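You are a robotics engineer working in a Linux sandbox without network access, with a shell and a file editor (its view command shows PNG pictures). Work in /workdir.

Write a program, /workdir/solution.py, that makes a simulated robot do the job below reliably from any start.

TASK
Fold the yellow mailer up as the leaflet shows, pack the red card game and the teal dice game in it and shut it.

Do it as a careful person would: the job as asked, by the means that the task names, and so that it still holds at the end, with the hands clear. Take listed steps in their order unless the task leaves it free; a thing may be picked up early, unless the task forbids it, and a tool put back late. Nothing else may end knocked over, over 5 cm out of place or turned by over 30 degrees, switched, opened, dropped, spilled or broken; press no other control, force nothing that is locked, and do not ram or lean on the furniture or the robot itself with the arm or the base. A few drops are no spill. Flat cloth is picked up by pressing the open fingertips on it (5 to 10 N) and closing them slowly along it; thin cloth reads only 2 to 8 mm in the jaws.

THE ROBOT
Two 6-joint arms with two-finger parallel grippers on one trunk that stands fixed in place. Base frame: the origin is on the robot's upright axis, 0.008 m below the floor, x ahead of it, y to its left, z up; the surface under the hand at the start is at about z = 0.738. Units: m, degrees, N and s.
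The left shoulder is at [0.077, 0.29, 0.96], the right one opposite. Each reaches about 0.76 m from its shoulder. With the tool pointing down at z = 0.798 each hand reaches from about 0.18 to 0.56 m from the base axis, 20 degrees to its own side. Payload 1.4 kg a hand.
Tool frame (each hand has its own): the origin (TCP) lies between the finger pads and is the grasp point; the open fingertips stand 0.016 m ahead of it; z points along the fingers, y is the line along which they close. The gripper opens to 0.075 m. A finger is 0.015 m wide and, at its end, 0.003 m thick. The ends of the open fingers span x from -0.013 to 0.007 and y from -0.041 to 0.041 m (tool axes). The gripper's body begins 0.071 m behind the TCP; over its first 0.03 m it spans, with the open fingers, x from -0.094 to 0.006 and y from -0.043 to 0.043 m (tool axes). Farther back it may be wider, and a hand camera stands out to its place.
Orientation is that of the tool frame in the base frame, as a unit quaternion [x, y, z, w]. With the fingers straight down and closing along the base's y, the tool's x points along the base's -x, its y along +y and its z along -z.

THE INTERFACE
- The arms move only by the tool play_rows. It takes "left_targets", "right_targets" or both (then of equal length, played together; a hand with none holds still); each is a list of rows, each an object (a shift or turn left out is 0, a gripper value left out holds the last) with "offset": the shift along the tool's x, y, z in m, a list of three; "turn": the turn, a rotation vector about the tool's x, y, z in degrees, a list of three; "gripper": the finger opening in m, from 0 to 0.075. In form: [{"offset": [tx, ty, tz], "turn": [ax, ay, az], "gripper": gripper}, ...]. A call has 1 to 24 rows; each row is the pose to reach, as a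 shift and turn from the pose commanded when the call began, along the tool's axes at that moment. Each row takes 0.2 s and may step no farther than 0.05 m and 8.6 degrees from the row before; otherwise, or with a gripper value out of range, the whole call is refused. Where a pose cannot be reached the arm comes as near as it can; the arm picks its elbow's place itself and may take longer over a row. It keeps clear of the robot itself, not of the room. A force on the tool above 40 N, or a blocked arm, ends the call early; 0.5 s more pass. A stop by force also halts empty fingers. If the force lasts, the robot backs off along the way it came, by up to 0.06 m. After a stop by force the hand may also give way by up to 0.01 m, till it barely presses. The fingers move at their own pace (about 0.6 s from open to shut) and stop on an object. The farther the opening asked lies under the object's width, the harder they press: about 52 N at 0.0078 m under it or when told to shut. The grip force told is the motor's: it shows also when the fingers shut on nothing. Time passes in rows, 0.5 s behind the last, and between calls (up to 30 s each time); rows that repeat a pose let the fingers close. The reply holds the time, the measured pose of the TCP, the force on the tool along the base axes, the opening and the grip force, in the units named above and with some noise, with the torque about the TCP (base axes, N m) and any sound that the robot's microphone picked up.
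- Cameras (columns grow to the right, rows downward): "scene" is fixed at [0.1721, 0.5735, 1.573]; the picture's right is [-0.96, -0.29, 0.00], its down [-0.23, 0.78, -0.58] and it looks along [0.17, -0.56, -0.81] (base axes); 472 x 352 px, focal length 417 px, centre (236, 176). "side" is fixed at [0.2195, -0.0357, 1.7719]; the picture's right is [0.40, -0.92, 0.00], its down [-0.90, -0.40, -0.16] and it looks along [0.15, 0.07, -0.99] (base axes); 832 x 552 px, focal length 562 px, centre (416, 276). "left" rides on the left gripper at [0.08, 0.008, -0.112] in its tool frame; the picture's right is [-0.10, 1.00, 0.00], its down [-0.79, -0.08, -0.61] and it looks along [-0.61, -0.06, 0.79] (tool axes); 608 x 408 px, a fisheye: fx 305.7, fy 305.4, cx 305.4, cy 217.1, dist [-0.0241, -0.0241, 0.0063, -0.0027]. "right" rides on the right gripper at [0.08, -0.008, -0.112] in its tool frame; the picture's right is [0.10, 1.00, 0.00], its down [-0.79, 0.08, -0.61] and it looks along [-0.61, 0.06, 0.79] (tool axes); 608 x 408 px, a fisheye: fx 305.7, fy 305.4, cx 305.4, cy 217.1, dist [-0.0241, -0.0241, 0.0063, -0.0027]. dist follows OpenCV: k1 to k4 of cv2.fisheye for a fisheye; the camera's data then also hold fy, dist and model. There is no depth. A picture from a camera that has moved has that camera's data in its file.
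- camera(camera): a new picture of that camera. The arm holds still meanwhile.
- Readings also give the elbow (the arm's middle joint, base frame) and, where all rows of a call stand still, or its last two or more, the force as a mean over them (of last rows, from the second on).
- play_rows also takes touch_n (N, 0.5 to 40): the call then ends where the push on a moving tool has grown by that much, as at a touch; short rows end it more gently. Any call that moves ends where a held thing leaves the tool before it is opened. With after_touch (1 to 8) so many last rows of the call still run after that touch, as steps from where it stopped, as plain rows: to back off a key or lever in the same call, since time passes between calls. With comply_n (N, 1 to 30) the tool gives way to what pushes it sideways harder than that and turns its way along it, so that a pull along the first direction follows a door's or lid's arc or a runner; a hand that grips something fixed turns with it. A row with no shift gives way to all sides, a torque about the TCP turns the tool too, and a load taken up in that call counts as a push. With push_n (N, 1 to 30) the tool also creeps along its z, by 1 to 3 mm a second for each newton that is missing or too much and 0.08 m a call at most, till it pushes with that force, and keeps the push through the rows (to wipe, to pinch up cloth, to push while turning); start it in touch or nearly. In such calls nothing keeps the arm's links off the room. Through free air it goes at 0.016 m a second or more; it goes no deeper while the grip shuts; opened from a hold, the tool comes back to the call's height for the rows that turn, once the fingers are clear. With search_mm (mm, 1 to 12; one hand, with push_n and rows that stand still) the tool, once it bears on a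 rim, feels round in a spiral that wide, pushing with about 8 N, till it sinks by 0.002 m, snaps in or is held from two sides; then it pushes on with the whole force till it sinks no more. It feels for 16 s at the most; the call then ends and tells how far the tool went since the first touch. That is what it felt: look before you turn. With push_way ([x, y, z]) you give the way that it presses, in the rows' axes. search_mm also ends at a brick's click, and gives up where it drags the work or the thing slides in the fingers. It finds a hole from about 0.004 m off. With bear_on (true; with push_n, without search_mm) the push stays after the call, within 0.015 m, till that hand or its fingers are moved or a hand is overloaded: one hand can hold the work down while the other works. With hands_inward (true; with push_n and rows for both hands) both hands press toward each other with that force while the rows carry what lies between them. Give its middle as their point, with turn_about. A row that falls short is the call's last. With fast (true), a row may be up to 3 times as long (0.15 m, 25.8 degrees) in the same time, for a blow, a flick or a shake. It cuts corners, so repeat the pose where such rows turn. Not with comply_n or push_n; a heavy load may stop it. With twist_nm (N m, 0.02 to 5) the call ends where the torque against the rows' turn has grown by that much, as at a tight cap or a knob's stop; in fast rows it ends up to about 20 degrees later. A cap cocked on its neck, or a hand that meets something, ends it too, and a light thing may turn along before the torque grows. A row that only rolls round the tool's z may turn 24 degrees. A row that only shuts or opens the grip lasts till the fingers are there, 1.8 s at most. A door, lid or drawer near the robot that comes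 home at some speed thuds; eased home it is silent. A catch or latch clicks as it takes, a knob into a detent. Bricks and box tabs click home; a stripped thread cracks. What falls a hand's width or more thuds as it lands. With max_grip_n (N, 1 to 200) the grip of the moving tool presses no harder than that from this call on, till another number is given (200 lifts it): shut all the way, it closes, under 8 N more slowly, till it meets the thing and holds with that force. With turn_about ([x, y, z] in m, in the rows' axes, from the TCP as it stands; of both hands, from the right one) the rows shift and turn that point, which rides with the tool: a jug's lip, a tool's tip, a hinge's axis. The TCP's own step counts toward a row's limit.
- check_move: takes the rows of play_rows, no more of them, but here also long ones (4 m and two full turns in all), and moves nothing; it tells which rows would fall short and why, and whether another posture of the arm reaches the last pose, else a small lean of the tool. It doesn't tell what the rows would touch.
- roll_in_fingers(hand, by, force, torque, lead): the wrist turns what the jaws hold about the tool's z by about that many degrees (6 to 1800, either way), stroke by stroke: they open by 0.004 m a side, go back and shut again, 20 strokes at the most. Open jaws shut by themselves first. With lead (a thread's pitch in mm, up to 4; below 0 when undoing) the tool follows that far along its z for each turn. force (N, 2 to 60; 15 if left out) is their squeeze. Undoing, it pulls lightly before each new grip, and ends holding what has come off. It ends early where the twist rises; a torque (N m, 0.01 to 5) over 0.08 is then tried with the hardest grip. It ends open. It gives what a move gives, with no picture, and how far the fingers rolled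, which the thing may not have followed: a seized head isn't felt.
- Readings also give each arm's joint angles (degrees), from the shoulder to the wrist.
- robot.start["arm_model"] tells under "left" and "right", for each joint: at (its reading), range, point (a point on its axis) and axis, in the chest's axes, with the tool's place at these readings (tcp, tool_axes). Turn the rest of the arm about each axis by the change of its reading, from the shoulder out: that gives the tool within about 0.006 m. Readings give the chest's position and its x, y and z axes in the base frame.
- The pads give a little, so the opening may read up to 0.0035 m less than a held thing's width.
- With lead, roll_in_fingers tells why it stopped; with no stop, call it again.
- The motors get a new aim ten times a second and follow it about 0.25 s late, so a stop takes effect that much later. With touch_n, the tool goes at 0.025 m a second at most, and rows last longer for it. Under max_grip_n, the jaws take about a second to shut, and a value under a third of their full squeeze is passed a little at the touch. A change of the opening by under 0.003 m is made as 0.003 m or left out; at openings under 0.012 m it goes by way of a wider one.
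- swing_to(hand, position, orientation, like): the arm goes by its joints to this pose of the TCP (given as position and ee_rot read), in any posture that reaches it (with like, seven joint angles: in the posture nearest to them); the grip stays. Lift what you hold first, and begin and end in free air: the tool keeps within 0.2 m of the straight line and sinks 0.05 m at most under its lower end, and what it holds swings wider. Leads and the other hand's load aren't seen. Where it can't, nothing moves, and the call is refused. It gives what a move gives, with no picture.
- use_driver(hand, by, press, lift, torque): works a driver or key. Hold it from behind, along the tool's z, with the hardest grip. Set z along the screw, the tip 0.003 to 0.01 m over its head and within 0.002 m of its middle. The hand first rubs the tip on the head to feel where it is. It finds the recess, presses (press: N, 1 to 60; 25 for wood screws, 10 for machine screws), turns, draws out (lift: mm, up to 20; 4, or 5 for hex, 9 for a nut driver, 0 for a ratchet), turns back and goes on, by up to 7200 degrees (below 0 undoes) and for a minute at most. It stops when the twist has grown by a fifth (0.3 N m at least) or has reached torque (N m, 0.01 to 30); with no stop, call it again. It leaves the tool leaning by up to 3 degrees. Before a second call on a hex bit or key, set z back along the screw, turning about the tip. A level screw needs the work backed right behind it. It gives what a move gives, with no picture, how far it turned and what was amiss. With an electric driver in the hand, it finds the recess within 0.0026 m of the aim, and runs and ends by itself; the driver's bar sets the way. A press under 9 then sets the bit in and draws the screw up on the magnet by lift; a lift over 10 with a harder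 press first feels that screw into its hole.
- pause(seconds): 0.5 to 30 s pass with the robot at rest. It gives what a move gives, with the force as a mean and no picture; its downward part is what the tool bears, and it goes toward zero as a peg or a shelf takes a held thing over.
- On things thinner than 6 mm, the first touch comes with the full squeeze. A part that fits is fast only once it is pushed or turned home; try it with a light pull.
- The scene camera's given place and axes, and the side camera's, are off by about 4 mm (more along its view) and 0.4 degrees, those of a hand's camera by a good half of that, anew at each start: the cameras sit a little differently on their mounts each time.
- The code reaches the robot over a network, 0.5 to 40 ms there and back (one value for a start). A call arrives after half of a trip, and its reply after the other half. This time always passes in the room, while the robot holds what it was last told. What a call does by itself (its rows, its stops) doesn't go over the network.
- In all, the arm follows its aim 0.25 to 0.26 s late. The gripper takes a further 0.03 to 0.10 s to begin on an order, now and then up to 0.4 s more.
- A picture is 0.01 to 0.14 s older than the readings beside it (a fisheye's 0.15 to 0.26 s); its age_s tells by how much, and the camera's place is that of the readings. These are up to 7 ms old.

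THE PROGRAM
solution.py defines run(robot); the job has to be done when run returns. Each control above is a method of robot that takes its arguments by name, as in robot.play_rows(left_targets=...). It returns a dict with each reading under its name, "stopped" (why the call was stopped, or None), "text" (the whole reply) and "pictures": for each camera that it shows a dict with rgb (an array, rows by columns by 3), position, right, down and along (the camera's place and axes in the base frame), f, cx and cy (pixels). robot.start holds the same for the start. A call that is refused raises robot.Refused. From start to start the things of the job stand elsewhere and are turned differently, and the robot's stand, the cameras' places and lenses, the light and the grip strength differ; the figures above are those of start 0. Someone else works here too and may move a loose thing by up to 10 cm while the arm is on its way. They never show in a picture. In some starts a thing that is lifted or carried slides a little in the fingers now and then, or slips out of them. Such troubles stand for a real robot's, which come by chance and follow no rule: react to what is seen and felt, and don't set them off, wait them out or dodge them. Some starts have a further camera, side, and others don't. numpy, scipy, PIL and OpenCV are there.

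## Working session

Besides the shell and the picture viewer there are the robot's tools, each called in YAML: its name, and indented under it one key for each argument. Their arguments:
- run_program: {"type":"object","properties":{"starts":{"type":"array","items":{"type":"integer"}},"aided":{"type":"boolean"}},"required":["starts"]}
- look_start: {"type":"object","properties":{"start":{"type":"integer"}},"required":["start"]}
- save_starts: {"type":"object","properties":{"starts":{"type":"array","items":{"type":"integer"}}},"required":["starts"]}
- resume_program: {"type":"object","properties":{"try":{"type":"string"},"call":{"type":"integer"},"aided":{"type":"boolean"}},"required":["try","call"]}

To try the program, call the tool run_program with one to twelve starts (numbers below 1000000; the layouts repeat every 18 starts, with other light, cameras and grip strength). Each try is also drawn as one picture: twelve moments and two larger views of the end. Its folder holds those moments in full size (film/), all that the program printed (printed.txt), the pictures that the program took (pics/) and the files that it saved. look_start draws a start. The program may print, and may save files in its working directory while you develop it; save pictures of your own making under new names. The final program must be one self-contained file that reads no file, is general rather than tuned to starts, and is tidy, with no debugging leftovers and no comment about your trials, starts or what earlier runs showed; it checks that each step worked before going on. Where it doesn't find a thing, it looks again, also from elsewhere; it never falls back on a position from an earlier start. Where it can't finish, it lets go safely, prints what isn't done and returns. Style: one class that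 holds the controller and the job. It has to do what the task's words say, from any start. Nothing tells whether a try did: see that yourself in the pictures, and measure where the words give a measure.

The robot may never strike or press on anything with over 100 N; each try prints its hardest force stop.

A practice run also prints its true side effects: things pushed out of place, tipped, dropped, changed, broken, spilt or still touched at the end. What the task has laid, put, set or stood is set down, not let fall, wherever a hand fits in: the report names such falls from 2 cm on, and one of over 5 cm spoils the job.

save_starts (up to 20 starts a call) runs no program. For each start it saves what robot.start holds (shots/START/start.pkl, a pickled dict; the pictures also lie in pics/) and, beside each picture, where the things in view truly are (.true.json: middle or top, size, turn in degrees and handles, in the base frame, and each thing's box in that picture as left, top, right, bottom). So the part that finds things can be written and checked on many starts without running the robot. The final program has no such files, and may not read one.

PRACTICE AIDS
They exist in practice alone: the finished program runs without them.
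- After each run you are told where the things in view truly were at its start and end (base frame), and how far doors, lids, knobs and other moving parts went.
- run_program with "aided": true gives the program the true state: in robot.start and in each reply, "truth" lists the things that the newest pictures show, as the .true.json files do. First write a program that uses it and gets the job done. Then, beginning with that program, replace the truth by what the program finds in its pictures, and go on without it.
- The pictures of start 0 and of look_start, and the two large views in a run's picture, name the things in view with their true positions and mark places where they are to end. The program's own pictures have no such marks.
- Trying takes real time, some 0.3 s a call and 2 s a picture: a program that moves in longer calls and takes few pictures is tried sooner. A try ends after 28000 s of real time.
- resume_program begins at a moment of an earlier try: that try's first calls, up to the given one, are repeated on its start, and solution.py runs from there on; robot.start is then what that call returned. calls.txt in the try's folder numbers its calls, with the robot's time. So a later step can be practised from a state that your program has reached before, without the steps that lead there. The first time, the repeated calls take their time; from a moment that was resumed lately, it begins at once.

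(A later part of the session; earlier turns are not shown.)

```bash
cd /workdir && cat src/p1_head.py src/p2_ctl.py
```

```text
"""Fold a roll-end mailer from its flat blank, pack two games into it and shut it.

Lengths are in mm and angles in degrees. The mailer's frame sits on the table under the middle of
its floor: u runs toward the lid, v to the left, w up. A waypoint of a hand is written for the left
hand and mirrored for the right one, so that positive v always means the hand's own side.
"""
import cv2
import numpy as np
from scipy.ndimage import map_coordinates
from scipy.optimize import least_squares
from scipy.spatial.transform import Rotation

X, Y, Z = np.eye(3)
LEFT, RIGHT = 1, -1
HAND = {LEFT: 'left', RIGHT: 'right'}
DOWN = np.diag([-1.0, 1.0, -1.0])
FINGERTIP = 16.0
OPEN = 75.0
JOINT_RANGE = np.array([[-148, -88, 2, -88, 2, -118], [173, 118, 175, 88, 178, 118]], float)
JOINT_LAG = np.array([0.25, 0.82, 0.47, 0.44, 0.53, 0.43])
JOINT_STIFFNESS = np.array([72, 72, 72, 10, 12, 12.0])  # N m per radian
TABLE_GUESS = 730.0

# Errors of an arm: six joint offsets, shift of its base, sag of shoulder and wrist, seat of its camera.
ARM_ERROR = np.r_[np.zeros(9), 1.2, 8.5, np.zeros(6)]
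ARM_SPREAD = np.r_[1.5, 1.5, 1.5, 3, 3, 3, 12, 6, 6, 1.0, 3.0, 3, 3, 3, 0.3, 0.3, 0.3]

CARD = 3.0
HALF_DEPTH, HALF_WIDTH, HEIGHT = 64.0, 93.5, 60.5
EAR_HINGE, EAR_TIP, SIDE_TIP, WING_HINGE, LID_LENGTH = 90.0, 148.5, 215.0, 82.0, 125.5


def both_sides(half):
    return half + [(u, -v) for u, v in reversed(half)]


def blank_panels():
    """Each panel of the flat blank: its parent, a point of its crease, the way it extends, its outline."""
    panels = {
        'floor': (None, (0, 0), (1, 0), both_sides([(-64, 93.5), (64, 93.5)])),
        'front': ('floor', (-64, 0), (-1, 0), both_sides([(-64, 90), (-123, 90), (-123, 10), (-114, 4)])),
        'back': ('floor', (64, 0), (1, 0), both_sides([(64, 90), (123.5, 90)])),
        'lid': ('back', (123.5, 0), (1, 0), both_sides([(123.5, 82), (249, 82)])),
        'tuck': ('lid', (249, 0), (1, 0), both_sides([(249, 78), (281, 78), (295, 72), (301, 58)])),
    }
    ear = [(67, 90), (67, 144), (71, 148.5), (106, 148.5), (119, 123), (121, 90)]
    tab = [(62, 159), (59.5, 215), (46, 215), (45, 218), (23, 218), (22, 215)]
    wing = [(126, 82), (128, 92), (133, 101), (142, 110), (156, 120), (178, 131.5), (225, 131.5), (241.5, 82)]
    for side in HAND:
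        for name, parent, crease, outline in (
                ('outer', 'floor', 93.5, [(-66, 93.5), (66, 93.5), (66, 152.5), (-66, 152.5)]),
                ('top', ('outer', side), 152.5, [(-62, 152.5), (62, 152.5), (62, 159), (-62, 159)]),
                ('inner', ('top', side), 159, tab + [(-u, v) for u, v in reversed(tab)]),
                ('front ear', 'front', 90, [(-u, v) for u, v in ear]),
                ('back ear', 'back', 90, ear),
                ('wing', 'lid', 82, wing)):
            panels[name, side] = (parent, (0, side * crease), (0, side), [(u, side * v) for u, v in outline])
    return panels


PANELS = blank_panels()
NAMES = list(PANELS)
# The mailer's state is x, y, table height, yaw and then the fold angle of each panel; FOLD indexes these.
FOLD = {name: 3 + i for i, name in enumerate(NAMES) if i}


def blank_chart():
    """Which panel lies at each half millimetre of the flat blank (-1 for none)."""
    chart = np.full((1280, 1280), -1, np.int32)
    for i, (_, _, _, outline) in enumerate(PANELS.values()):
        cv2.fillPoly(chart, [np.round(np.array(outline)[:, ::-1] * 2 + 640).astype(np.int32)], i)
    return chart


def blank_rims(spacing=5.0):
    """Samples along the rims of all panels: panel number, place and outward direction in the flat blank."""
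    samples = []
    for i, (_, _, _, outline) in enumerate(PANELS.values()):
        corners = np.c_[outline, np.full(len(outline), CARD / 2)]
        following = np.roll(corners, -1, 0)
        winding = np.sign(np.cross(corners, following)[:, 2].sum())
        for a, b in zip(corners, following):
            count = int(np.linalg.norm(b - a) / spacing)
            outward = winding * np.cross(unit(b - a), Z)
            samples += [(i, a + (b - a) * (k + 0.5) / count, outward) for k in range(count)]
    return [np.array(column) for column in zip(*samples)]


def hangs_on(name, crease):
    return name == crease or (name is not None and hangs_on(PANELS[name][0], crease))


def unit(vector):
    return vector / (np.linalg.norm(vector, axis=-1, keepdims=True) + 1e-12)


def turn(axis, angle=1.0):
    return cv2.Rodrigues(np.radians(angle) * np.asarray(axis, float))[0]


def pose(axes=np.eye(3), origin=(0, 0, 0)):
    matrix = np.eye(4)
    matrix[:3, :3], matrix[:3, 3] = axes, origin
    return matrix


def carry(matrix, points):
    return np.asarray(points, float) @ matrix[:3, :3].T + matrix[:3, 3]


def nudged(matrix, change):
    """The pose shifted by change[:3] and turned about its own origin by change[3:], along the base axes."""
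    return pose(turn(change[3:]) @ matrix[:3, :3], matrix[:3, 3] + change[:3])


def difference(a, b):
    return np.r_[a[:3, 3] - b[:3, 3], Rotation.from_matrix(a[:3, :3] @ b[:3, :3].T).as_rotvec(degrees=True)]


def polar(radius, angle):
    return radius * np.cos(np.radians(angle)), radius * np.sin(np.radians(angle))


CHART = blank_chart()
RIM_PANEL, RIM_PLACE, RIM_OUTWARD = blank_rims()
MOVED_BY = np.array([[hangs_on(name, crease) for crease in NAMES] for name in NAMES])


def mailer_frame(state):
    return pose(turn(Z, state[3]), state[:3])


def panel_poses(state):
    """The pose that takes each panel from the flat blank to the base frame, and its crease's point and axis."""
    poses, pivots, axes = [mailer_frame(state)], [state[:3]], [Z]
    for name in NAMES[1:]:
        parent, point, way, _ = PANELS[name]
        above, pivot, axis = poses[NAMES.index(parent)], np.r_[point, CARD / 2], np.r_[way[1], -way[0], 0]
        bend = turn(axis, state[FOLD[name]])
        poses.append(above @ pose(bend, pivot - bend @ pivot))
        pivots.append(carry(above, pivot))
        axes.append(above[:3, :3] @ axis)
    return np.array(poses), np.array(pivots), np.array(axes)


def first_hit(poses, eye, rays):
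    """For each ray from the eye, the nearest panel that it meets (-1 for none) and how far away."""
    start = np.einsum('pji,pj->pi', poses[:, :3, :3], eye - poses[:, :3, 3])[:, None]
    way = rays @ poses[:, :3, :3]
    reach = (CARD / 2 - start[..., 2]) / (way[..., 2] + 1e-12)
    cell = np.clip((start[..., :2] + reach[..., None] * way[..., :2]) * 2 + 640.5, 0, 1279).astype(int)
    met = (CHART[cell[..., 0], cell[..., 1]] == np.arange(len(poses))[:, None]) & (reach > 0)
    reach = np.where(met, reach, 1e6)
    return np.where(met.any(0), reach.argmin(0), -1), reach.min(0)


def arm_chain(side, joints):
    """The tool's pose at these joint angles, and the places of shoulder, elbow and both wrist joints."""
    axes = turn(Z, -side * joints[0])
    places = [np.array([60.0, 300.0 * side, 960.0]) + axes @ [20, 0, 0]]
    for angle, link in ((joints[1], [0, 0, 264]), (joints[2] - 90, [245, 0, 60]), (joints[3], [74, 0, 0])):
        axes = axes @ turn(Y, angle)
        places.append(places[-1] + axes @ link)
    axes = axes @ turn(Z, side * (joints[4] - 90)) @ turn(X, -side * joints[5]) @ turn(Y, 90)
    return pose(axes, places[-1] + axes @ [44, 0, 166.4]), places


def arm_joints(side, tool):
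    """The joint angles that put the tool at this pose, whatever their ranges."""
    axes = tool[:3, :3]
    wrist = carry(tool, [-44, 0, -166.4]) - [60, 300 * side, 960]
    heading = np.degrees(np.arctan2(wrist[1], wrist[0]))
    plane = turn(Z, heading)
    along = plane.T @ axes[:, 2]
    yaw, pitch = np.degrees([np.arcsin(np.clip(along[1], -1, 1)), np.arctan2(-along[2], along[0])])
    hand = plane @ turn(Y, pitch)
    rest = (hand @ turn(Z, yaw)).T @ axes @ turn(Y, -90)
    out, _, up = plane.T @ (wrist - hand @ [74, 0, 0]) - [20, 0, 0]
    upper, fore, span = 264.0, np.hypot(245, 60), np.hypot(out, up)
    lift = np.arccos(np.clip((upper ** 2 + span ** 2 - fore ** 2) / (2 * upper * span), -1, 1))
    bend = np.arccos(np.clip((upper ** 2 + fore ** 2 - span ** 2) / (2 * upper * fore), -1, 1))
    shoulder = 90 - np.degrees(np.arctan2(up, out) + lift)
    elbow = 180 - np.degrees(bend - np.arctan2(60, 245))
    roll = np.degrees(np.arctan2(rest[2, 1], rest[1, 1]))
    return np.array([-side * heading, shoulder, elbow, pitch - shoulder - elbow + 90, 90 + side * yaw, -side * roll])


def joint_errors(joints, error):
    """How far each joint truly stands beyond its reading: an offset, and sag under the hand's weight."""
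    upper, fore, hand = np.radians(np.cumsum(joints[1:4]) - [0, 90, 90])
    overhang = (0.074 + 0.03 * np.sin(np.radians(joints[4]))) * np.cos(hand)
    stretch = 0.264 * np.sin(upper) + 0.25 * np.cos(fore) + overhang
    return error[:6] + [0, error[9] * (stretch - 0.35), 0, error[10] * (overhang - 0.05), 0, 0]


def true_tool(side, joints, error):
    return pose(origin=error[6:9]) @ arm_chain(side, joints + joint_errors(joints, error))[0]


def joints_for(side, tool, error):
    """The readings at which the tool truly has this pose."""
    true = arm_joints(side, pose(origin=-error[6:9]) @ tool)
    return true - joint_errors(true - error[:6], error)


def levers(side, joints):
    """How far the fingertips move (m) for a radian of each joint."""
    tips = [carry(arm_chain(side, joints + step)[0], [0, 0, FINGERTIP]) for step in np.eye(7, 6) * 0.01]
    return np.degrees(np.array(tips[:6]) - tips[6]) / 10


def hand_parts(side, gap):
    """The corners of the convex parts of a hand in its tool frame: fingers, rail, motor and camera."""
    def block(xs, ys, zs):
        return np.array([(x, y, z) for x in xs for y in ys for z in zs], float)

    levels = ((16, -5, 3), (-6, -27, 6.5), (-45, -92, 20), (-58, -92, 22))
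    parts = [np.vstack([block((6, back), (jaw * gap / 2, jaw * (gap / 2 + thick)), [z]) for z, back, thick in pair])
             for jaw in (1, -1) for pair in zip(levels, levels[1:])]
    return parts + [block((-94, 6), (-43, 43), (-58, -80)), block((-72, -16), (-28, 28), (-80, -195)),
                    block((64, 98), (side * 7 - 17, side * 7 + 17), (-104, -136))]


def project(view, points):
    """The pixels (column, row) at which a camera sees these points of the base frame."""
    lens = view['lens']
    x, y, z = np.moveaxis((points - view['pose'][:3, 3]) @ view['pose'][:3, :3], -1, 0)
    if lens.get('model') == 'fisheye':
        radius = np.hypot(x, y) + 1e-9
        angle = np.minimum(np.arctan2(radius, z), 1.5)
        scale = angle * np.polyval(np.r_[np.asarray(lens['dist'])[::-1], 1], angle ** 2) / radius
    else:
        scale = 1 / np.maximum(z, 1.0)
    return np.stack([lens['cx'] + lens['f'] * scale * x, lens['cy'] + lens.get('fy', lens['f']) * scale * y], -1)


def sample(image, pixels, outside=0.0):
    return map_coordinates(image, [pixels[..., 1], pixels[..., 0]], order=1, cval=outside)


def ramp(value, low, high):
    return np.clip((value - low) / (high - low), 0, 1)


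def at(u, v, w, tilt=0.0, pitch=0.0, yaw=0.0, gap=0.0, finger=0.0, force=(0, 0, 0)):
    """A waypoint: where a fingertip is in the mailer's frame, how the hand is held and what it pushes with (N).

    tilt leans the hand out to its own side, pitch leans it back toward the robot, and yaw swings its
    camera from the robot's side outward. finger picks the pad that is meant: +1 the outer one (the far
    one at yaw 90), -1 the other one, 0 the middle between them.
    """
    return np.array([u, v, w, tilt, pitch, yaw, gap, finger, *force], float)


def pushing(u=0.0, v=0.0, w=0.0):
    return at(0, 0, 0, force=(u, v, w))


def tool_at(side, frame, point):
    u, v, w, tilt, pitch, yaw, gap, finger = point[:8]
    axes = turn(X, -side * tilt) @ turn(Y, -pitch) @ turn(Z, -side * yaw) @ DOWN
    return frame @ pose(axes, [u, side * v, w] - axes @ [0, side * finger * gap / 2, FINGERTIP])


def waypoint_of(side, frame, tool, gap, finger=0.0, force=(0, 0, 0)):
    local = np.linalg.inv(frame) @ tool
    u, v, w = carry(local, [0, side * finger * gap / 2, FINGERTIP])
    tilt, pitch, yaw = Rotation.from_matrix(local[:3, :3] @ DOWN).as_euler('XYZ', degrees=True)
    return at(u, side * v, w, -side * tilt, -pitch, -side * yaw, gap, finger, force)


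def viewpoint(eye, subject):
    """The waypoint that puts a hand's camera at eye, with the subject just above the open fingers."""
    u, v, w = np.subtract(subject, eye)
    axes = turn(Z, np.degrees(np.arctan2(v, u))) @ turn(Y, 22 - np.degrees(np.arctan2(np.hypot(u, v), -w))) @ DOWN
    return waypoint_of(LEFT, np.eye(4), pose(axes, eye - axes @ [80, 7, -112]), OPEN)


class MailerJob:
    """Controller, perception and the steps of the job."""

    def __init__(self, robot):
        self.robot = robot
        self.reading = robot.start
        self.error = {side: ARM_ERROR.copy() for side in HAND}
        self.lag = {side: np.array([-JOINT_LAG, JOINT_LAG]) for side in HAND}
        self.heading = {side: np.zeros(6) for side in HAND}
        self.command = {side: self.read_tool(side) for side in HAND}
        self.aim = {side: self.read_joints(side) for side in HAND}
        self.gap = {side: OPEN for side in HAND}
        self.force = {side: np.zeros(3) for side in HAND}
        self.strain = {side: np.zeros(6) for side in HAND}
        self.state = np.r_[0, 0, TABLE_GUESS, np.zeros(len(NAMES))]

    # ---- Readings and motion

    @property
    def frame(self):
        return mailer_frame(self.state)

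    def read_tool(self, side):
        axes = Rotation.from_quat(self.reading[HAND[side] + '_ee_rot']).as_matrix()
        return pose(axes, 1000 * np.asarray(self.reading[HAND[side] + '_position']))

    def read_joints(self, side):
        return arm_joints(side, self.read_tool(side))

    def read_gap(self, side):
        return 1000 * self.reading[HAND[side] + '_width']

    def tool(self, side):
        return true_tool(side, self.read_joints(side), self.error[side])

    def where(self, side, finger=0.0):
        """The waypoint at which a hand truly is."""
        return waypoint_of(side, self.frame, self.tool(side), self.read_gap(side), finger)

    def target(self, side, finger=0.0):
        """The waypoint to which a hand was last sent."""
        tool = true_tool(side, self.aim[side], self.error[side])
        return waypoint_of(side, self.frame, tool, self.gap[side], finger, self.force[side])

    def swing(self, side, point):
        """Go to a waypoint in free air by an absolute command, after which the commanded pose is known."""
        self.aim[side] = joints_for(side, tool_at(side, self.frame, point), self.error[side])
        tool = self.command[side] = arm_chain(side, self.aim[side])[0]
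        self.heading[side] = np.zeros(6)
        self.reading = self.robot.swing_to(hand=HAND[side], position=(tool[:3, 3] / 1000).tolist(),
                                           orientation=Rotation.from_matrix(tool[:3, :3]).as_quat().tolist())

    def go(self, paths, step=25.0, **options):
        """Lead the hands through equally many waypoints each, by at most step mm a row."""
        paths = {side: np.array([self.target(side, path[0][7]), *path]) for side, path in paths.items()}
        rows = {side: [] for side in paths}
        for leg in np.diff(list(paths.values()), axis=1).swapaxes(0, 1):
            length = np.linalg.norm(leg[:, :3], axis=1) + np.abs(leg[:, 6]) / 2 + 2 * np.linalg.norm(leg[:, 8:], axis=1)
            count = int(max(length.max() / step, np.linalg.norm(leg[:, 3:6], axis=1).max() / 6)) + 1
            for change, (side, path) in zip(leg, paths.items()):
                start = rows[side][-1] if rows[side] else path[0]
                rows[side] += [start + change * (k + 1) / count for k in range(count)]
        return self.play({side: [self.lead(side, row) for row in rows[side]] for side in rows}, **options)

    def lead(self, side, point):
        """The command for a waypoint: each soft joint is sent on by what the push and its friction hold it back."""
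        joints = joints_for(side, tool_at(side, self.frame, point), self.error[side])
        joints = np.clip(joints, JOINT_RANGE[0] + [2, 2, 18, 2, 3, 2], JOINT_RANGE[1] - 2)
        force = self.frame[:3, :3] @ (point[8:] * [1, side, 1])
        strain = np.degrees(levers(side, joints) @ force / JOINT_STIFFNESS)
        change = joints + strain - self.aim[side] - self.strain[side]
        self.heading[side] = np.clip(self.heading[side] + change / 0.12, -1, 1)
        self.aim[side], self.strain[side], self.gap[side], self.force[side] = joints, strain, point[6], point[8:]
        share = (self.heading[side] + 1) / 2
        joints = joints + strain + (1 - share) * self.lag[side][0] + share * self.lag[side][1]
        return arm_chain(side, np.clip(joints, JOINT_RANGE[0] + 1, JOINT_RANGE[1] - 1))[0], point[6]

    def play(self, plan, **options):
        """Send lists of (pose, gap) to the arms; False if the robot ended the move early."""
        rows = {side: [(self.command[side], None)] for side in plan}
        for entries in zip(*plan.values()):
            steps = [difference(tool, rows[side][-1][0]) for side, (tool, _) in zip(plan, entries)]
            count = int(max(max(np.linalg.norm(s[:3]) / 48, np.linalg.norm(s[3:]) / 8.4) for s in steps)) + 1
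            for side, step, (_, gap) in zip(plan, steps, entries):
                start = rows[side][-1][0]
                rows[side] += [(nudged(start, step * (k + 1) / count), gap) for k in range(count)]
        for first in range(1, max(map(len, rows.values())), 24):
            targets = {}
            for side in plan:
                back = np.linalg.inv(self.command[side])
                steps = [(difference(back @ tool, np.eye(4)), gap) for tool, gap in rows[side][first:first + 24]]
                targets[HAND[side] + '_targets'] = [
                    {'offset': (s[:3] / 1000).tolist(), 'turn': s[3:].tolist(),
                     'gripper': float(np.clip(gap, 0, OPEN)) / 1000} for s, gap in steps]
                self.command[side] = rows[side][first + len(steps) - 1][0]
            self.reading = self.robot.play_rows(**targets, **options)
            if self.reading['stopped'] or 'out of reach' in self.reading['text']:
                for side in plan:
                    self.command[side], self.aim[side] = self.read_tool(side), self.read_joints(side)
                    self.heading[side], self.strain[side], self.force[side] = np.zeros(6), np.zeros(6), np.zeros(3)
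                return False
        return True

    def learn_lag(self, side, trust):
        """After a move through free air, note by how much each joint has stayed behind its command."""
        behind = np.clip(arm_joints(side, self.command[side]) - self.read_joints(side), -2.5, 2.5)
        for way, lag in zip((-1, 1), self.lag[side]):
            lag += trust * (behind - lag) * (way * self.heading[side] > 0.9)

    def settle(self, *sides, within=1.2):
        """In free air, creep up on the last waypoint until the fingertips are there."""
        for _ in range(3):
            plan = {}
            for side in sides:
                if np.linalg.norm((self.where(side) - self.target(side))[:3]) > within:
                    self.learn_lag(side, 0.8)
                    missing = self.aim[side] - self.read_joints(side)
                    self.heading[side] = np.where(np.abs(missing) > 0.08, np.sign(missing), self.heading[side])
                    plan[side] = [self.lead(side, self.target(side))]
            if not plan:
                break
            self.play(plan)

    def shove(self, paths, limit=8.0, step=8.0):
        """Follow waypoints against resistance: the push along the way grows, up to limit, as the finger lags."""
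        push, way = dict.fromkeys(paths, 0.0), dict.fromkeys(paths, X)
        for points in zip(*paths.values()):
            points = dict(zip(paths, points))
            for side, point in points.items():
                travel = (point - self.target(side, point[7]))[:3]
                way[side] = unit(travel) if np.linalg.norm(travel) > 1.5 else way[side]
            if not self.go({side: [points[side] + pushing(*push[side] * way[side])] for side in paths}, step):
                return False
            for side, point in points.items():
                arms = levers(side, self.aim[side]) @ self.frame[:3, :3] @ (way[side] * [1, side, 1])
                behind = (point - self.where(side, point[7]))[:3] @ way[side]
                push[side] = np.clip(push[side] + behind / (1000 * np.sum(arms ** 2 / JOINT_STIFFNESS)), 0, limit)
        return True
```

```bash
cd /workdir && cat src/p3_vis.py src/p4_job.py src/dev.py build.py show.sh e3.py
```

```text
    # ---- Seeing the mailer

    def shoot(self, side):
        """A picture from a hand camera, with its corrected pose, its yellow parts and the robot masked out."""
        lens = self.robot.camera(camera=HAND[side])['pictures'][HAND[side]]
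        given = pose(np.c_[lens['right'], lens['down'], lens['along']], 1000 * np.asarray(lens['position']))
        given[:3, :3] = Rotation.from_matrix(given[:3, :3]).as_matrix()
        mount = np.linalg.inv(self.read_tool(side)) @ given
        view = {'lens': lens, 'mount': mount, 'joints': self.read_joints(side),
                'pose': self.tool(side) @ nudged(mount, self.error[side][11:])}
        red, green, blue = cv2.split(cv2.GaussianBlur(lens['rgb'].astype(np.float32), (0, 0), 0.8) + 4)
        view['colours'] = red, green, blue
        view['yellow'] = ramp(1 - blue / green, 0.4, 0.52) * ramp(green / red, 0.55, 0.63)
        view['chroma'] = green - blue
        view['shade'] = np.log(red + green)
        view['hidden'] = self.robot_mask(view, side)
        return view

    def robot_mask(self, view, owner):
        """Where the hands and the other arm stand in a hand camera's picture, or its lens shows nothing."""
        lens = view['lens']
        mask = np.ones(lens['rgb'].shape[:2], np.uint8)
        cv2.circle(mask, (int(lens['cx']), int(lens['cy'])), int(0.94 * lens['f']), 0, -1)
        for side in HAND:
            parts = hand_parts(side, self.read_gap(side))
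            parts = [carry(self.tool(side), part) for part in (parts[:-1] if side == owner else parts)]
            if side != owner:
                joints = arm_chain(side, self.read_joints(side))[1]
                joints.append(joints[-1] + 85 * unit((joints[-1] - joints[0]) * [1, 1, 0]))
                around = 52 * np.r_[np.eye(3), -np.eye(3)]
                parts += [np.r_[a + around, b + around] for a, b in zip(joints, joints[1:])]
            for part in parts:
                points = (part[:, None] + part[None]).reshape(-1, 3) / 2
                points = points[unit(points - view['pose'][:3, 3]) @ view['pose'][:3, 2] > 0.1]
                if len(points):
                    cv2.fillConvexPoly(mask, cv2.convexHull(project(view, points).astype(np.int32)), 1)
        return cv2.dilate(mask, np.ones((17, 17), np.uint8)).astype(np.float32)

    @staticmethod
    def visible_rims(view, poses, chosen=slice(None)):
        """The samples of the panels' rims that should show as edges in a view."""
        panel, eye = RIM_PANEL[chosen], view['pose'][:3, 3]
        axes = poses[panel, :3, :3]
        place = np.einsum('nij,nj->ni', axes, RIM_PLACE[chosen]) + poses[panel, :3, 3]
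        outward, face = np.einsum('nij,nj->ni', axes, RIM_OUTWARD[chosen]), axes[:, :, 2]
        across = unit(np.cross(place - eye, np.cross(face, outward)))
        across *= np.sign((across * outward).sum(1, keepdims=True))
        distance = np.linalg.norm(place - eye, axis=1)
        inner, inner_reach = first_hit(poses, eye, unit(place - 2 * across - eye))
        outer, outer_reach = first_hit(poses, eye, unit(place + 3.5 * across - eye))
        parallel = np.abs((poses[outer, :3, 2] * face).sum(1)) > 0.9
        keep = (inner == panel) & ((outer < 0) | (~parallel & (outer_reach > distance - 8)))
        place = place + face * np.sign(((eye - place) * face).sum(1, keepdims=True)) * CARD / 2
        pixel = project(view, place)
        keep &= sample(view['hidden'], pixel, 1.0) < 0.5
        place, across, pixel = place[keep], across[keep], pixel[keep]
        along = unit(project(view, place + np.cross(face, outward)[keep]) - pixel)
        normal = along[:, ::-1] * [1, -1]
        scale = ((project(view, place + across) - pixel) * normal).sum(1)
        return {'panel': panel[keep], 'place': place, 'across': across, 'pixel': pixel, 'scale': np.abs(scale),
                'normal': normal * np.sign(scale)[:, None], 'outline': outer[keep] < 0}

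    @staticmethod
    def edge_strength(view, rims, span):
        """How much like the expected edge the picture looks at each half pixel across each rim sample."""
        offsets = np.arange(-span - 3, span + 3.1, 0.5)
        pixels = rims['pixel'][:, None] + offsets[:, None] * rims['normal'][:, None]
        yellow, chroma, shade = (sample(view[key], pixels) for key in ('yellow', 'chroma', 'shade'))
        seen = sample(view['hidden'], pixels, 1.0) < 0.5
        inside, outside = yellow[:, :-12], yellow[:, 12:]
        drop = (chroma[:, 3:-9] - chroma[:, 9:-3]) / (np.maximum(chroma, 0).max(1, keepdims=True) + 10)
        outline = np.maximum(drop, 0) * inside * (1 - outside)
        inner = np.tanh(5 * np.abs(shade[:, 3:-9] - shade[:, 9:-3])) * inside * outside
        return offsets[6:-6], np.where(rims['outline'][:, None], outline, inner) * seen[:, :-12] * seen[:, 12:]

    def align(self, views, state, spread, slack, spans):
        """Fit the mailer's state, and the views' poses, to the edges in the pictures.

        spread and slack say how far the state and a view's pose may be off; spans are the pixels searched
        in each pass. Gives the state, and for each view its fitted pose, that pose's weight and the rims.
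        """
        free = np.flatnonzero(spread)
        prior = 1 / np.r_[spread[free], np.tile(slack, len(views))] ** 2
        change, fitted, results = np.zeros(len(prior)), state.copy(), []
        for span in spans:
            poses, pivots, axes = panel_poses(fitted)
            rows, misses, weights, results = [], [], [], []
            for k, view in enumerate(views):
                own = slice(len(free) + 6 * k, len(free) + 6 * k + 6)
                view = dict(view, pose=nudged(view['pose'], change[own]))
                rims = self.visible_rims(view, poses)
                offsets, strength = self.edge_strength(view, rims, span)
                best = (strength * np.exp(-0.5 * (offsets / span) ** 2)).argmax(1)
                near = strength ** 2 * (np.abs(offsets - offsets[best][:, None]) < 1.1) + 1e-12
                rims['miss'] = near @ offsets / near.sum(1)
                rims['found'] = strength[np.arange(len(best)), best] > 0.25
                push = rims['across'] * rims['scale'][:, None]
                swings = np.radians(np.einsum('npi,ni->np', np.cross(axes, rims['place'][:, None] - pivots), push))
                row = np.zeros((len(push), len(prior)))
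                row[:, :len(free)] = np.c_[push, swings * MOVED_BY[rims['panel']]][:, free]
                row[:, own] = -np.c_[push, np.radians(np.cross(rims['place'] - view['pose'][:3, 3], push))]
                rows.append(row)
                misses.append(rims['miss'])
                weights.append(rims['found'] * np.where(rims['outline'], 0.5, 0.1))
                results.append({'own': own, 'rims': rims})
            rows, misses, weights = np.vstack(rows), np.concatenate(misses), np.concatenate(weights)
            step = np.zeros(len(prior))
            for width in span * np.array([0.6, 0.4, 0.25, 0.25]):
                weighted = rows.T * weights / (1 + ((misses - rows @ step) / width) ** 2) ** 2 * min(1, 5 / span)
                step = np.linalg.solve(weighted @ rows + np.diag(prior), weighted @ misses - prior * change)
            change += step
            fitted[free] = state[free] + change[:len(free)]
            for view, result in zip(views, results):
                own = result['own']
                result.update(pose=nudged(view['pose'], change[own]), weight=weighted[own] @ rows[:, own])
        return fitted, results

    @staticmethod
    def agreement(results, panels=None, within=1.5):
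        """The share of the expected edge samples that lie on an edge in the pictures, and their number."""
        hits = []
        for rims in (result['rims'] for result in results):
            counted = rims['outline'] if panels is None else np.isin(rims['panel'], [NAMES.index(p) for p in panels])
            hits += list((rims['found'] & (np.abs(rims['miss']) < within))[counted])
        return sum(hits) / max(len(hits), 1), sum(hits)

    def search_table(self, views, state):
        """Place the mailer, folded as in state, where the pictures show yellow over the table."""
        cell = 6.0
        grid = np.stack(np.meshgrid(np.arange(-200, 1000, cell), np.arange(-750, 750, cell), [state[2]],
                                    indexing='ij'), -1)[:, :, 0]
        evidence = np.zeros(grid.shape[:2], np.float32)
        for view in views:
            pixels = project(view, grid)
            evidence += (2 * sample(view['yellow'], pixels) - 1) * (sample(view['hidden'], pixels, 1.0) < 0.5)
        patch = np.stack(np.meshgrid(*[np.arange(-52, 53) * cell] * 2, [0.0], indexing='ij'), -1)[:, :, 0]
        best, found = -np.inf, state.copy()
        for yaw in range(-180, 180, 3):
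            flat = np.clip(patch @ turn(Z, yaw) * 2 + 640, 0, 1279).astype(int)
            shape = (CHART[flat[..., 0], flat[..., 1]] >= 0).astype(np.float32)
            _, score, _, (column, row) = cv2.minMaxLoc(cv2.matchTemplate(evidence, shape, cv2.TM_CCORR))
            if score > best:
                best, found[:3], found[3] = score, grid[row + 52, column + 52], yaw
        return found

    def sight_blank(self, view):
        """The camera's pose as the flat blank's outline tells it, or None if that outline isn't seen."""
        _, results = self.align([view], self.state, np.zeros(len(self.state)), np.r_[25, 25, 25, 5, 5, 5],
                                (45, 45, 35, 25, 18, 12, 8, 5, 3, 3))
        share, count = self.agreement(results)
        if share < 0.6 or count < 70:
            return None
        floor = np.diag([0.7, 0.7, 0.7, 0.17, 0.17, 0.17]) ** 2
        doubt = np.linalg.inv(results[0]['weight'] + 1e-6 * np.eye(6)) + floor
        return {'joints': view['joints'], 'mount': view['mount'], 'weight': np.linalg.cholesky(np.linalg.inv(doubt)).T,
                'seen': np.linalg.inv(self.frame) @ results[0]['pose']}

    @staticmethod
    def sight_fingers(views):
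        """A corner of each open fingertip, and the pixel where it shows in the hand's own pictures."""
        zoom, view, found = 4, dict(views[0], pose=views[0]['mount']), []
        chroma = np.mean([one['chroma'] for one in views], 0)
        for jaw in (1, -1):
            outline = np.array([(6, 37.7, 16), (6, 40.4, 16), (6, 43.8, -6), (-27, 37.8, -6), (-5, 37.8, 16)])
            pixels = project(view, outline * [1, jaw, 1])
            shape = np.ones((24 * zoom, 28 * zoom), np.float32)
            cv2.fillPoly(shape, [np.round((pixels - pixels[0] + [14, 8]) * zoom).astype(np.int32)], 0)
            window = cv2.resize(cv2.getRectSubPix(chroma, (80, 80), pixels[0].tolist()), None, fx=zoom, fy=zoom)
            _, score, _, place = cv2.minMaxLoc(cv2.matchTemplate(window, shape, cv2.TM_CCOEFF_NORMED))
            if score > 0.85:
                found.append((view, outline[0] * [1, jaw, 1], pixels[0] + (np.array(place) + 0.5) / zoom - [26, 32]))
        return found

    def fit_arms(self, sightings, fingertips=()):
        """Find both arms' errors and the blank's place from the cameras' poses over the blank."""
        def unpack(x):
            return {side: ARM_ERROR + part * ARM_SPREAD for side, part in zip(HAND, np.split(x[4:], 2))}

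        def misfit(x):
            error, frame, out = unpack(x), mailer_frame(x), [x[4:]]
            for side, (view, corner, pixel) in fingertips:
                out.append((project(dict(view, pose=nudged(view['mount'], error[side][11:])), corner) - pixel) / 0.5)
            for side, one in sightings:
                camera = true_tool(side, one['joints'], error[side]) @ nudged(one['mount'], error[side][11:])
                out.append(one['weight'] @ difference(camera, frame @ one['seen']))
            return np.concatenate(out)

        start = np.concatenate([self.state[:4]] + [(self.error[side] - ARM_ERROR) / ARM_SPREAD for side in HAND])
        result = least_squares(misfit, start, method='lm', ftol=1e-4)
        self.state[:4], self.error = result.x[:4], unpack(result.x)
        return np.sqrt(np.mean(result.fun[-6 * len(sightings):].reshape(-1, 6) ** 2, axis=1))

    # ---- The job

    def find_blank(self):
        """Look down on the table from one place after another until the flat blank is found."""
        for side in HAND:
            self.swing(side, at(390, 150, 240, tilt=15, pitch=15, gap=OPEN))
        for ahead, across in ((390, 0), (450, 0), (390, 110), (390, -110)):
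            self.state[:4] = 0, 0, TABLE_GUESS, 0
            self.go({side: [at(ahead, 140 + side * across, 230, tilt=15, pitch=15, gap=OPEN)] for side in HAND})
            views = {side: self.shoot(side) for side in HAND}
            self.state = self.search_table(views.values(), self.state)
            sightings = [(side, self.sight_blank(view)) for side, view in views.items()]
            if all(one for _, one in sightings):
                self.fit_arms(sightings)
                return sightings
        raise RuntimeError('the flat mailer was not found')

    def calibrate(self):
        """View the flat blank from several sides to learn where each hand truly is."""
        for _ in range(3):
            sightings, views = self.find_blank(), {side: [] for side in HAND}
            centre = [np.clip(self.state[0], 310, 390), np.clip(self.state[1], -70, 70), self.state[2]]
            for point in (at(130, 130, 110, 5, 20, 0, OPEN), at(60, 110, 100, 45, 25, -25, OPEN),
                          at(20, 140, 90, 10, 5, 65, OPEN), at(90, 110, 110, 60, 5, 75, OPEN),
                          at(10, 120, 70, 35, 15, 30, OPEN), at(110, 140, 80, 30, 0, -20, OPEN)):
                self.go({side: [waypoint_of(side, self.frame, tool_at(side, pose(origin=centre), point), OPEN)]
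                         for side in HAND})
                for side in HAND:
                    self.learn_lag(side, 0.3)
                    views[side].append(self.shoot(side))
                    sightings.append((side, self.sight_blank(views[side][-1])))
            sightings = [(side, one) for side, one in sightings if one]
            misfit = self.fit_arms(sightings, [(side, tip) for side in HAND for tip in self.sight_fingers(views[side])])
            if len(sightings) >= 12 and misfit.max() < 4:
                return
        raise RuntimeError('the hands could not be calibrated on the blank')


import pickle, base64, builtins, time, traceback, zlib
np.set_printoptions(suppress=True, precision=1, linewidth=200)
AB={'right outer wall':('outer',-1),'right wall top':('top',-1),'right inner wall':('inner',-1),'left outer wall':('outer',1),'left wall top':('top',1),'left inner wall':('inner',1),'front wall':'front','back wall':'back','left front ear':('front ear',1),'right front ear':('front ear',-1),'left back ear':('back ear',1),'right back ear':('back ear',-1),'lid':'lid','left lid wing':('wing',1),'right lid wing':('wing',-1),'tuck flap':'tuck'}
def short(n): return n if isinstance(n,str) else ('L' if n[1]>0 else 'R')+''.join(w[0] for w in n[0].split())
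def log(*a):
    with open('log.txt','a') as f: builtins.print(*a,file=f)
def true_angles(r): return {AB[t['name'][14:]]:t['now'] for t in r.get('truth',[]) if 'now' in t and t['name'][14:] in AB}
def true_thing(r,n): return next((t for t in r.get('truth',[]) if t['name']==n),None)
class Counted:
    def __init__(s,robot,n=0): s.r=robot; s.n=n; s.start=robot.start; s.Refused=robot.Refused; s.last=robot.start
    def __getattr__(s,k):
        def f(**kw):
            s.n+=1; o=s.last=getattr(s.r,k)(**kw)
            if o.get('stopped'): log('  STOP',s.n,o['stopped'])
            for key in o:
                if not any(w in key for w in('position','ee_rot','force','moment','width','joint','elbow','chest','time','text','stopped','pictures','truth','taken')): log('  KEY',s.n,key,str(o[key])[:150])
            return o
        return f
class Dev(MailerJob):
    VERB=False; prev={}
    def __init__(s,robot,saved=None):
        MailerJob.__init__(s,Counted(robot)); s.shots=[]; s.marks={}; s.tag=''
        if saved:
            d=pickle.loads(zlib.decompress(base64.b64decode(saved))); s.robot.n=d.pop('n'); s.__dict__.update(d)
    def mark(s,name):
        d={k:v for k,v in s.__dict__.items() if k not in('robot','reading','shots','marks','views')}; d['n']=s.robot.n
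        s.marks[name]=(s.robot.n,base64.b64encode(zlib.compress(pickle.dumps(d)))); pickle.dump(s.marks,open('marks.pkl','wb')); s.tag=name
        log('== MARK',name,'call',s.robot.n,'t',s.reading['time'],s.truth())
    def truth(s,changes=False):
        r=s.robot.last; m=true_thing(r,'yellow mailer'); A=true_angles(r); d={short(k):f'={A[k]+.001:.0f}' for k in NAMES if k in A}
        if m: d['M']=f"{np.round(np.array(m['centre'])*1000).astype(int)} {m['yaw']+90:.0f}"+(f" tilt{m['tilt']}" if m['tilt'] else '')
        o=' '.join(k+v for k,v in d.items() if v!=(Dev.prev.get(k,'=0') if changes else '=0')); Dev.prev.update(d); return o
    def note(s,tag,*sides,finger=0):
        log(tag,*[f"{HAND[h][0]}{s.where(h,finger)[:3]} e{(s.where(h,finger)-s.target(h,finger))[:3]} g{s.read_gap(h):.1f}" for h in sides],s.truth())
    def shoot(s,side):
        v=MailerJob.shoot(s,side)
        s.shots.append(dict(side=side,tag=s.tag,n=s.robot.n,lens=v['lens'],reading={k:x for k,x in s.reading.items() if k not in('pictures','text')},truth=s.robot.last.get('truth'),state=s.state.copy(),error={k:x.copy() for k,x in s.error.items()}))
        return v
    def fit_arms(s,x,f=()):
        t=time.process_time(); m=MailerJob.fit_arms(s,x,f); log('fit',m,s.state[:4],len(f))
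        if len(x)>2: log('  L',s.error[1],'\n  R',s.error[-1])
        return m
    def tlook(s,subject=(10,0,30),eye=(-120,240,270)):
        s.go({h:[viewpoint(eye,subject)] for h in HAND},step=40); V=[]
        for h in HAND:
            s.learn_lag(h,.2); V.append(s.shoot(h))
            for k,a in true_angles(s.robot.last).items(): s.state[FOLD[k]]=a
        sp=np.zeros(20); sp[[0,1,3]]=20,20,8
        st,res=s.align(V,s.state,sp,np.r_[1.5,1.5,1.5,.3,.3,.3],(30,20,12,8,5,3,3)); log('look',st[:4],'d',(st-s.state)[[0,1,3]],'%.2f %d'%s.agreement(res),s.truth()); s.state=st
    def go(s,paths,step=25.,**kw):
        o=MailerJob.go(s,paths,step,**kw)
        if s.VERB:
            log(f' {s.robot.n}',*[f"{HAND[h][0]}{np.round(s.where(h,p[-1][7])[:3]).astype(int)} e{np.round((s.where(h,p[-1][7])-p[-1])[:3]).astype(int)} f{np.round(s.force[h]).astype(int)} g{s.read_gap(h):.0f}" for h,p in paths.items()],s.truth(True))
        return o
    def steps(s,side,path,tag='',**kw):
        for p in path:
            s.go({side:[p]},**kw); s.note(f'  {tag}',side,finger=p[7])
def run(robot):
    j=Dev(robot,SAVED)
    try: experiment(j)
    except Exception: log(traceback.format_exc())
    log('END t',j.reading['time'],'calls',j.robot.n,j.truth())
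    pickle.dump(j.shots,open('shots.pkl','wb'))
"""build.py exp.py [try mark]  -> solution.py (dev);  build.py final"""
import sys,glob,pickle
core=''.join(open(f).read() for f in sorted(glob.glob('/workdir/src/p*.py')))
open('/workdir/core.py','w').write(core+open('/workdir/src/dev.py').read())
if len(sys.argv)>1 and sys.argv[1]=='final':
    open('/workdir/solution.py','w').write(core.rstrip()+'\n\n\ndef run(robot):\n    MailerJob(robot).run()\n')
elif len(sys.argv)>1:
    saved=None
    if len(sys.argv)>2:
        n,saved=pickle.load(open(f'/workdir/runs/{sys.argv[2]}/marks.pkl','rb'))[sys.argv[3]]; print('resume',sys.argv[2],'call',n)
    open('/workdir/solution.py','w').write(core+open('/workdir/src/dev.py').read()+f'SAVED={saved!r}\n'+open(sys.argv[1]).read())
d=$(./last.sh); cut -c1-${1:-170} $d/log.txt; python - <<P
import cv2,glob
f=cv2.imread('$d/film.png'); cv2.imwrite('v/end.png',f[600:]); cv2.imwrite('v/film.png',f)
P
def experiment(j):
    j.VERB=True; W=-1
    H=at(-40,70,6,45,10,90)
    p=at(90,165,2,25,10)
    j.go({W:[p+at(0,0,100),p+at(0,0,15)],-W:[H+at(0,0,100),H+at(0,0,15)]})
    j.go({W:[p+pushing(w=-1.5)],-W:[H,H+pushing(w=-15)]},step=10)
    j.go({W:[at(90,152,2,25,10,force=(0,-4,-1.5))]},step=5)
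    P=[]
    for a in (12,25,38,48):
        c,s=polar(61,a); P.append(at(90,90+c,2+s,25,10,force=(0,-2.5*c/61,-2.5*s/61)))
    j.shove({W:P},limit=2)
    j.go({W:[at(90,160,35,25,10),at(95,170,15,48,30)]}); j.mark('pried')
    j.go({W:[at(95,165,4,48,30,force=(0,0,-1))]},step=10)
    j.shove({W:[at(100,v,4,48,30,force=(0,0,-.5)) for v in(130,105,92)]+[at(104,v,w,48,30) for v,w in((82,6),(72,8),(65,10),(65,10))]},limit=5)
    j.mark('under')
```

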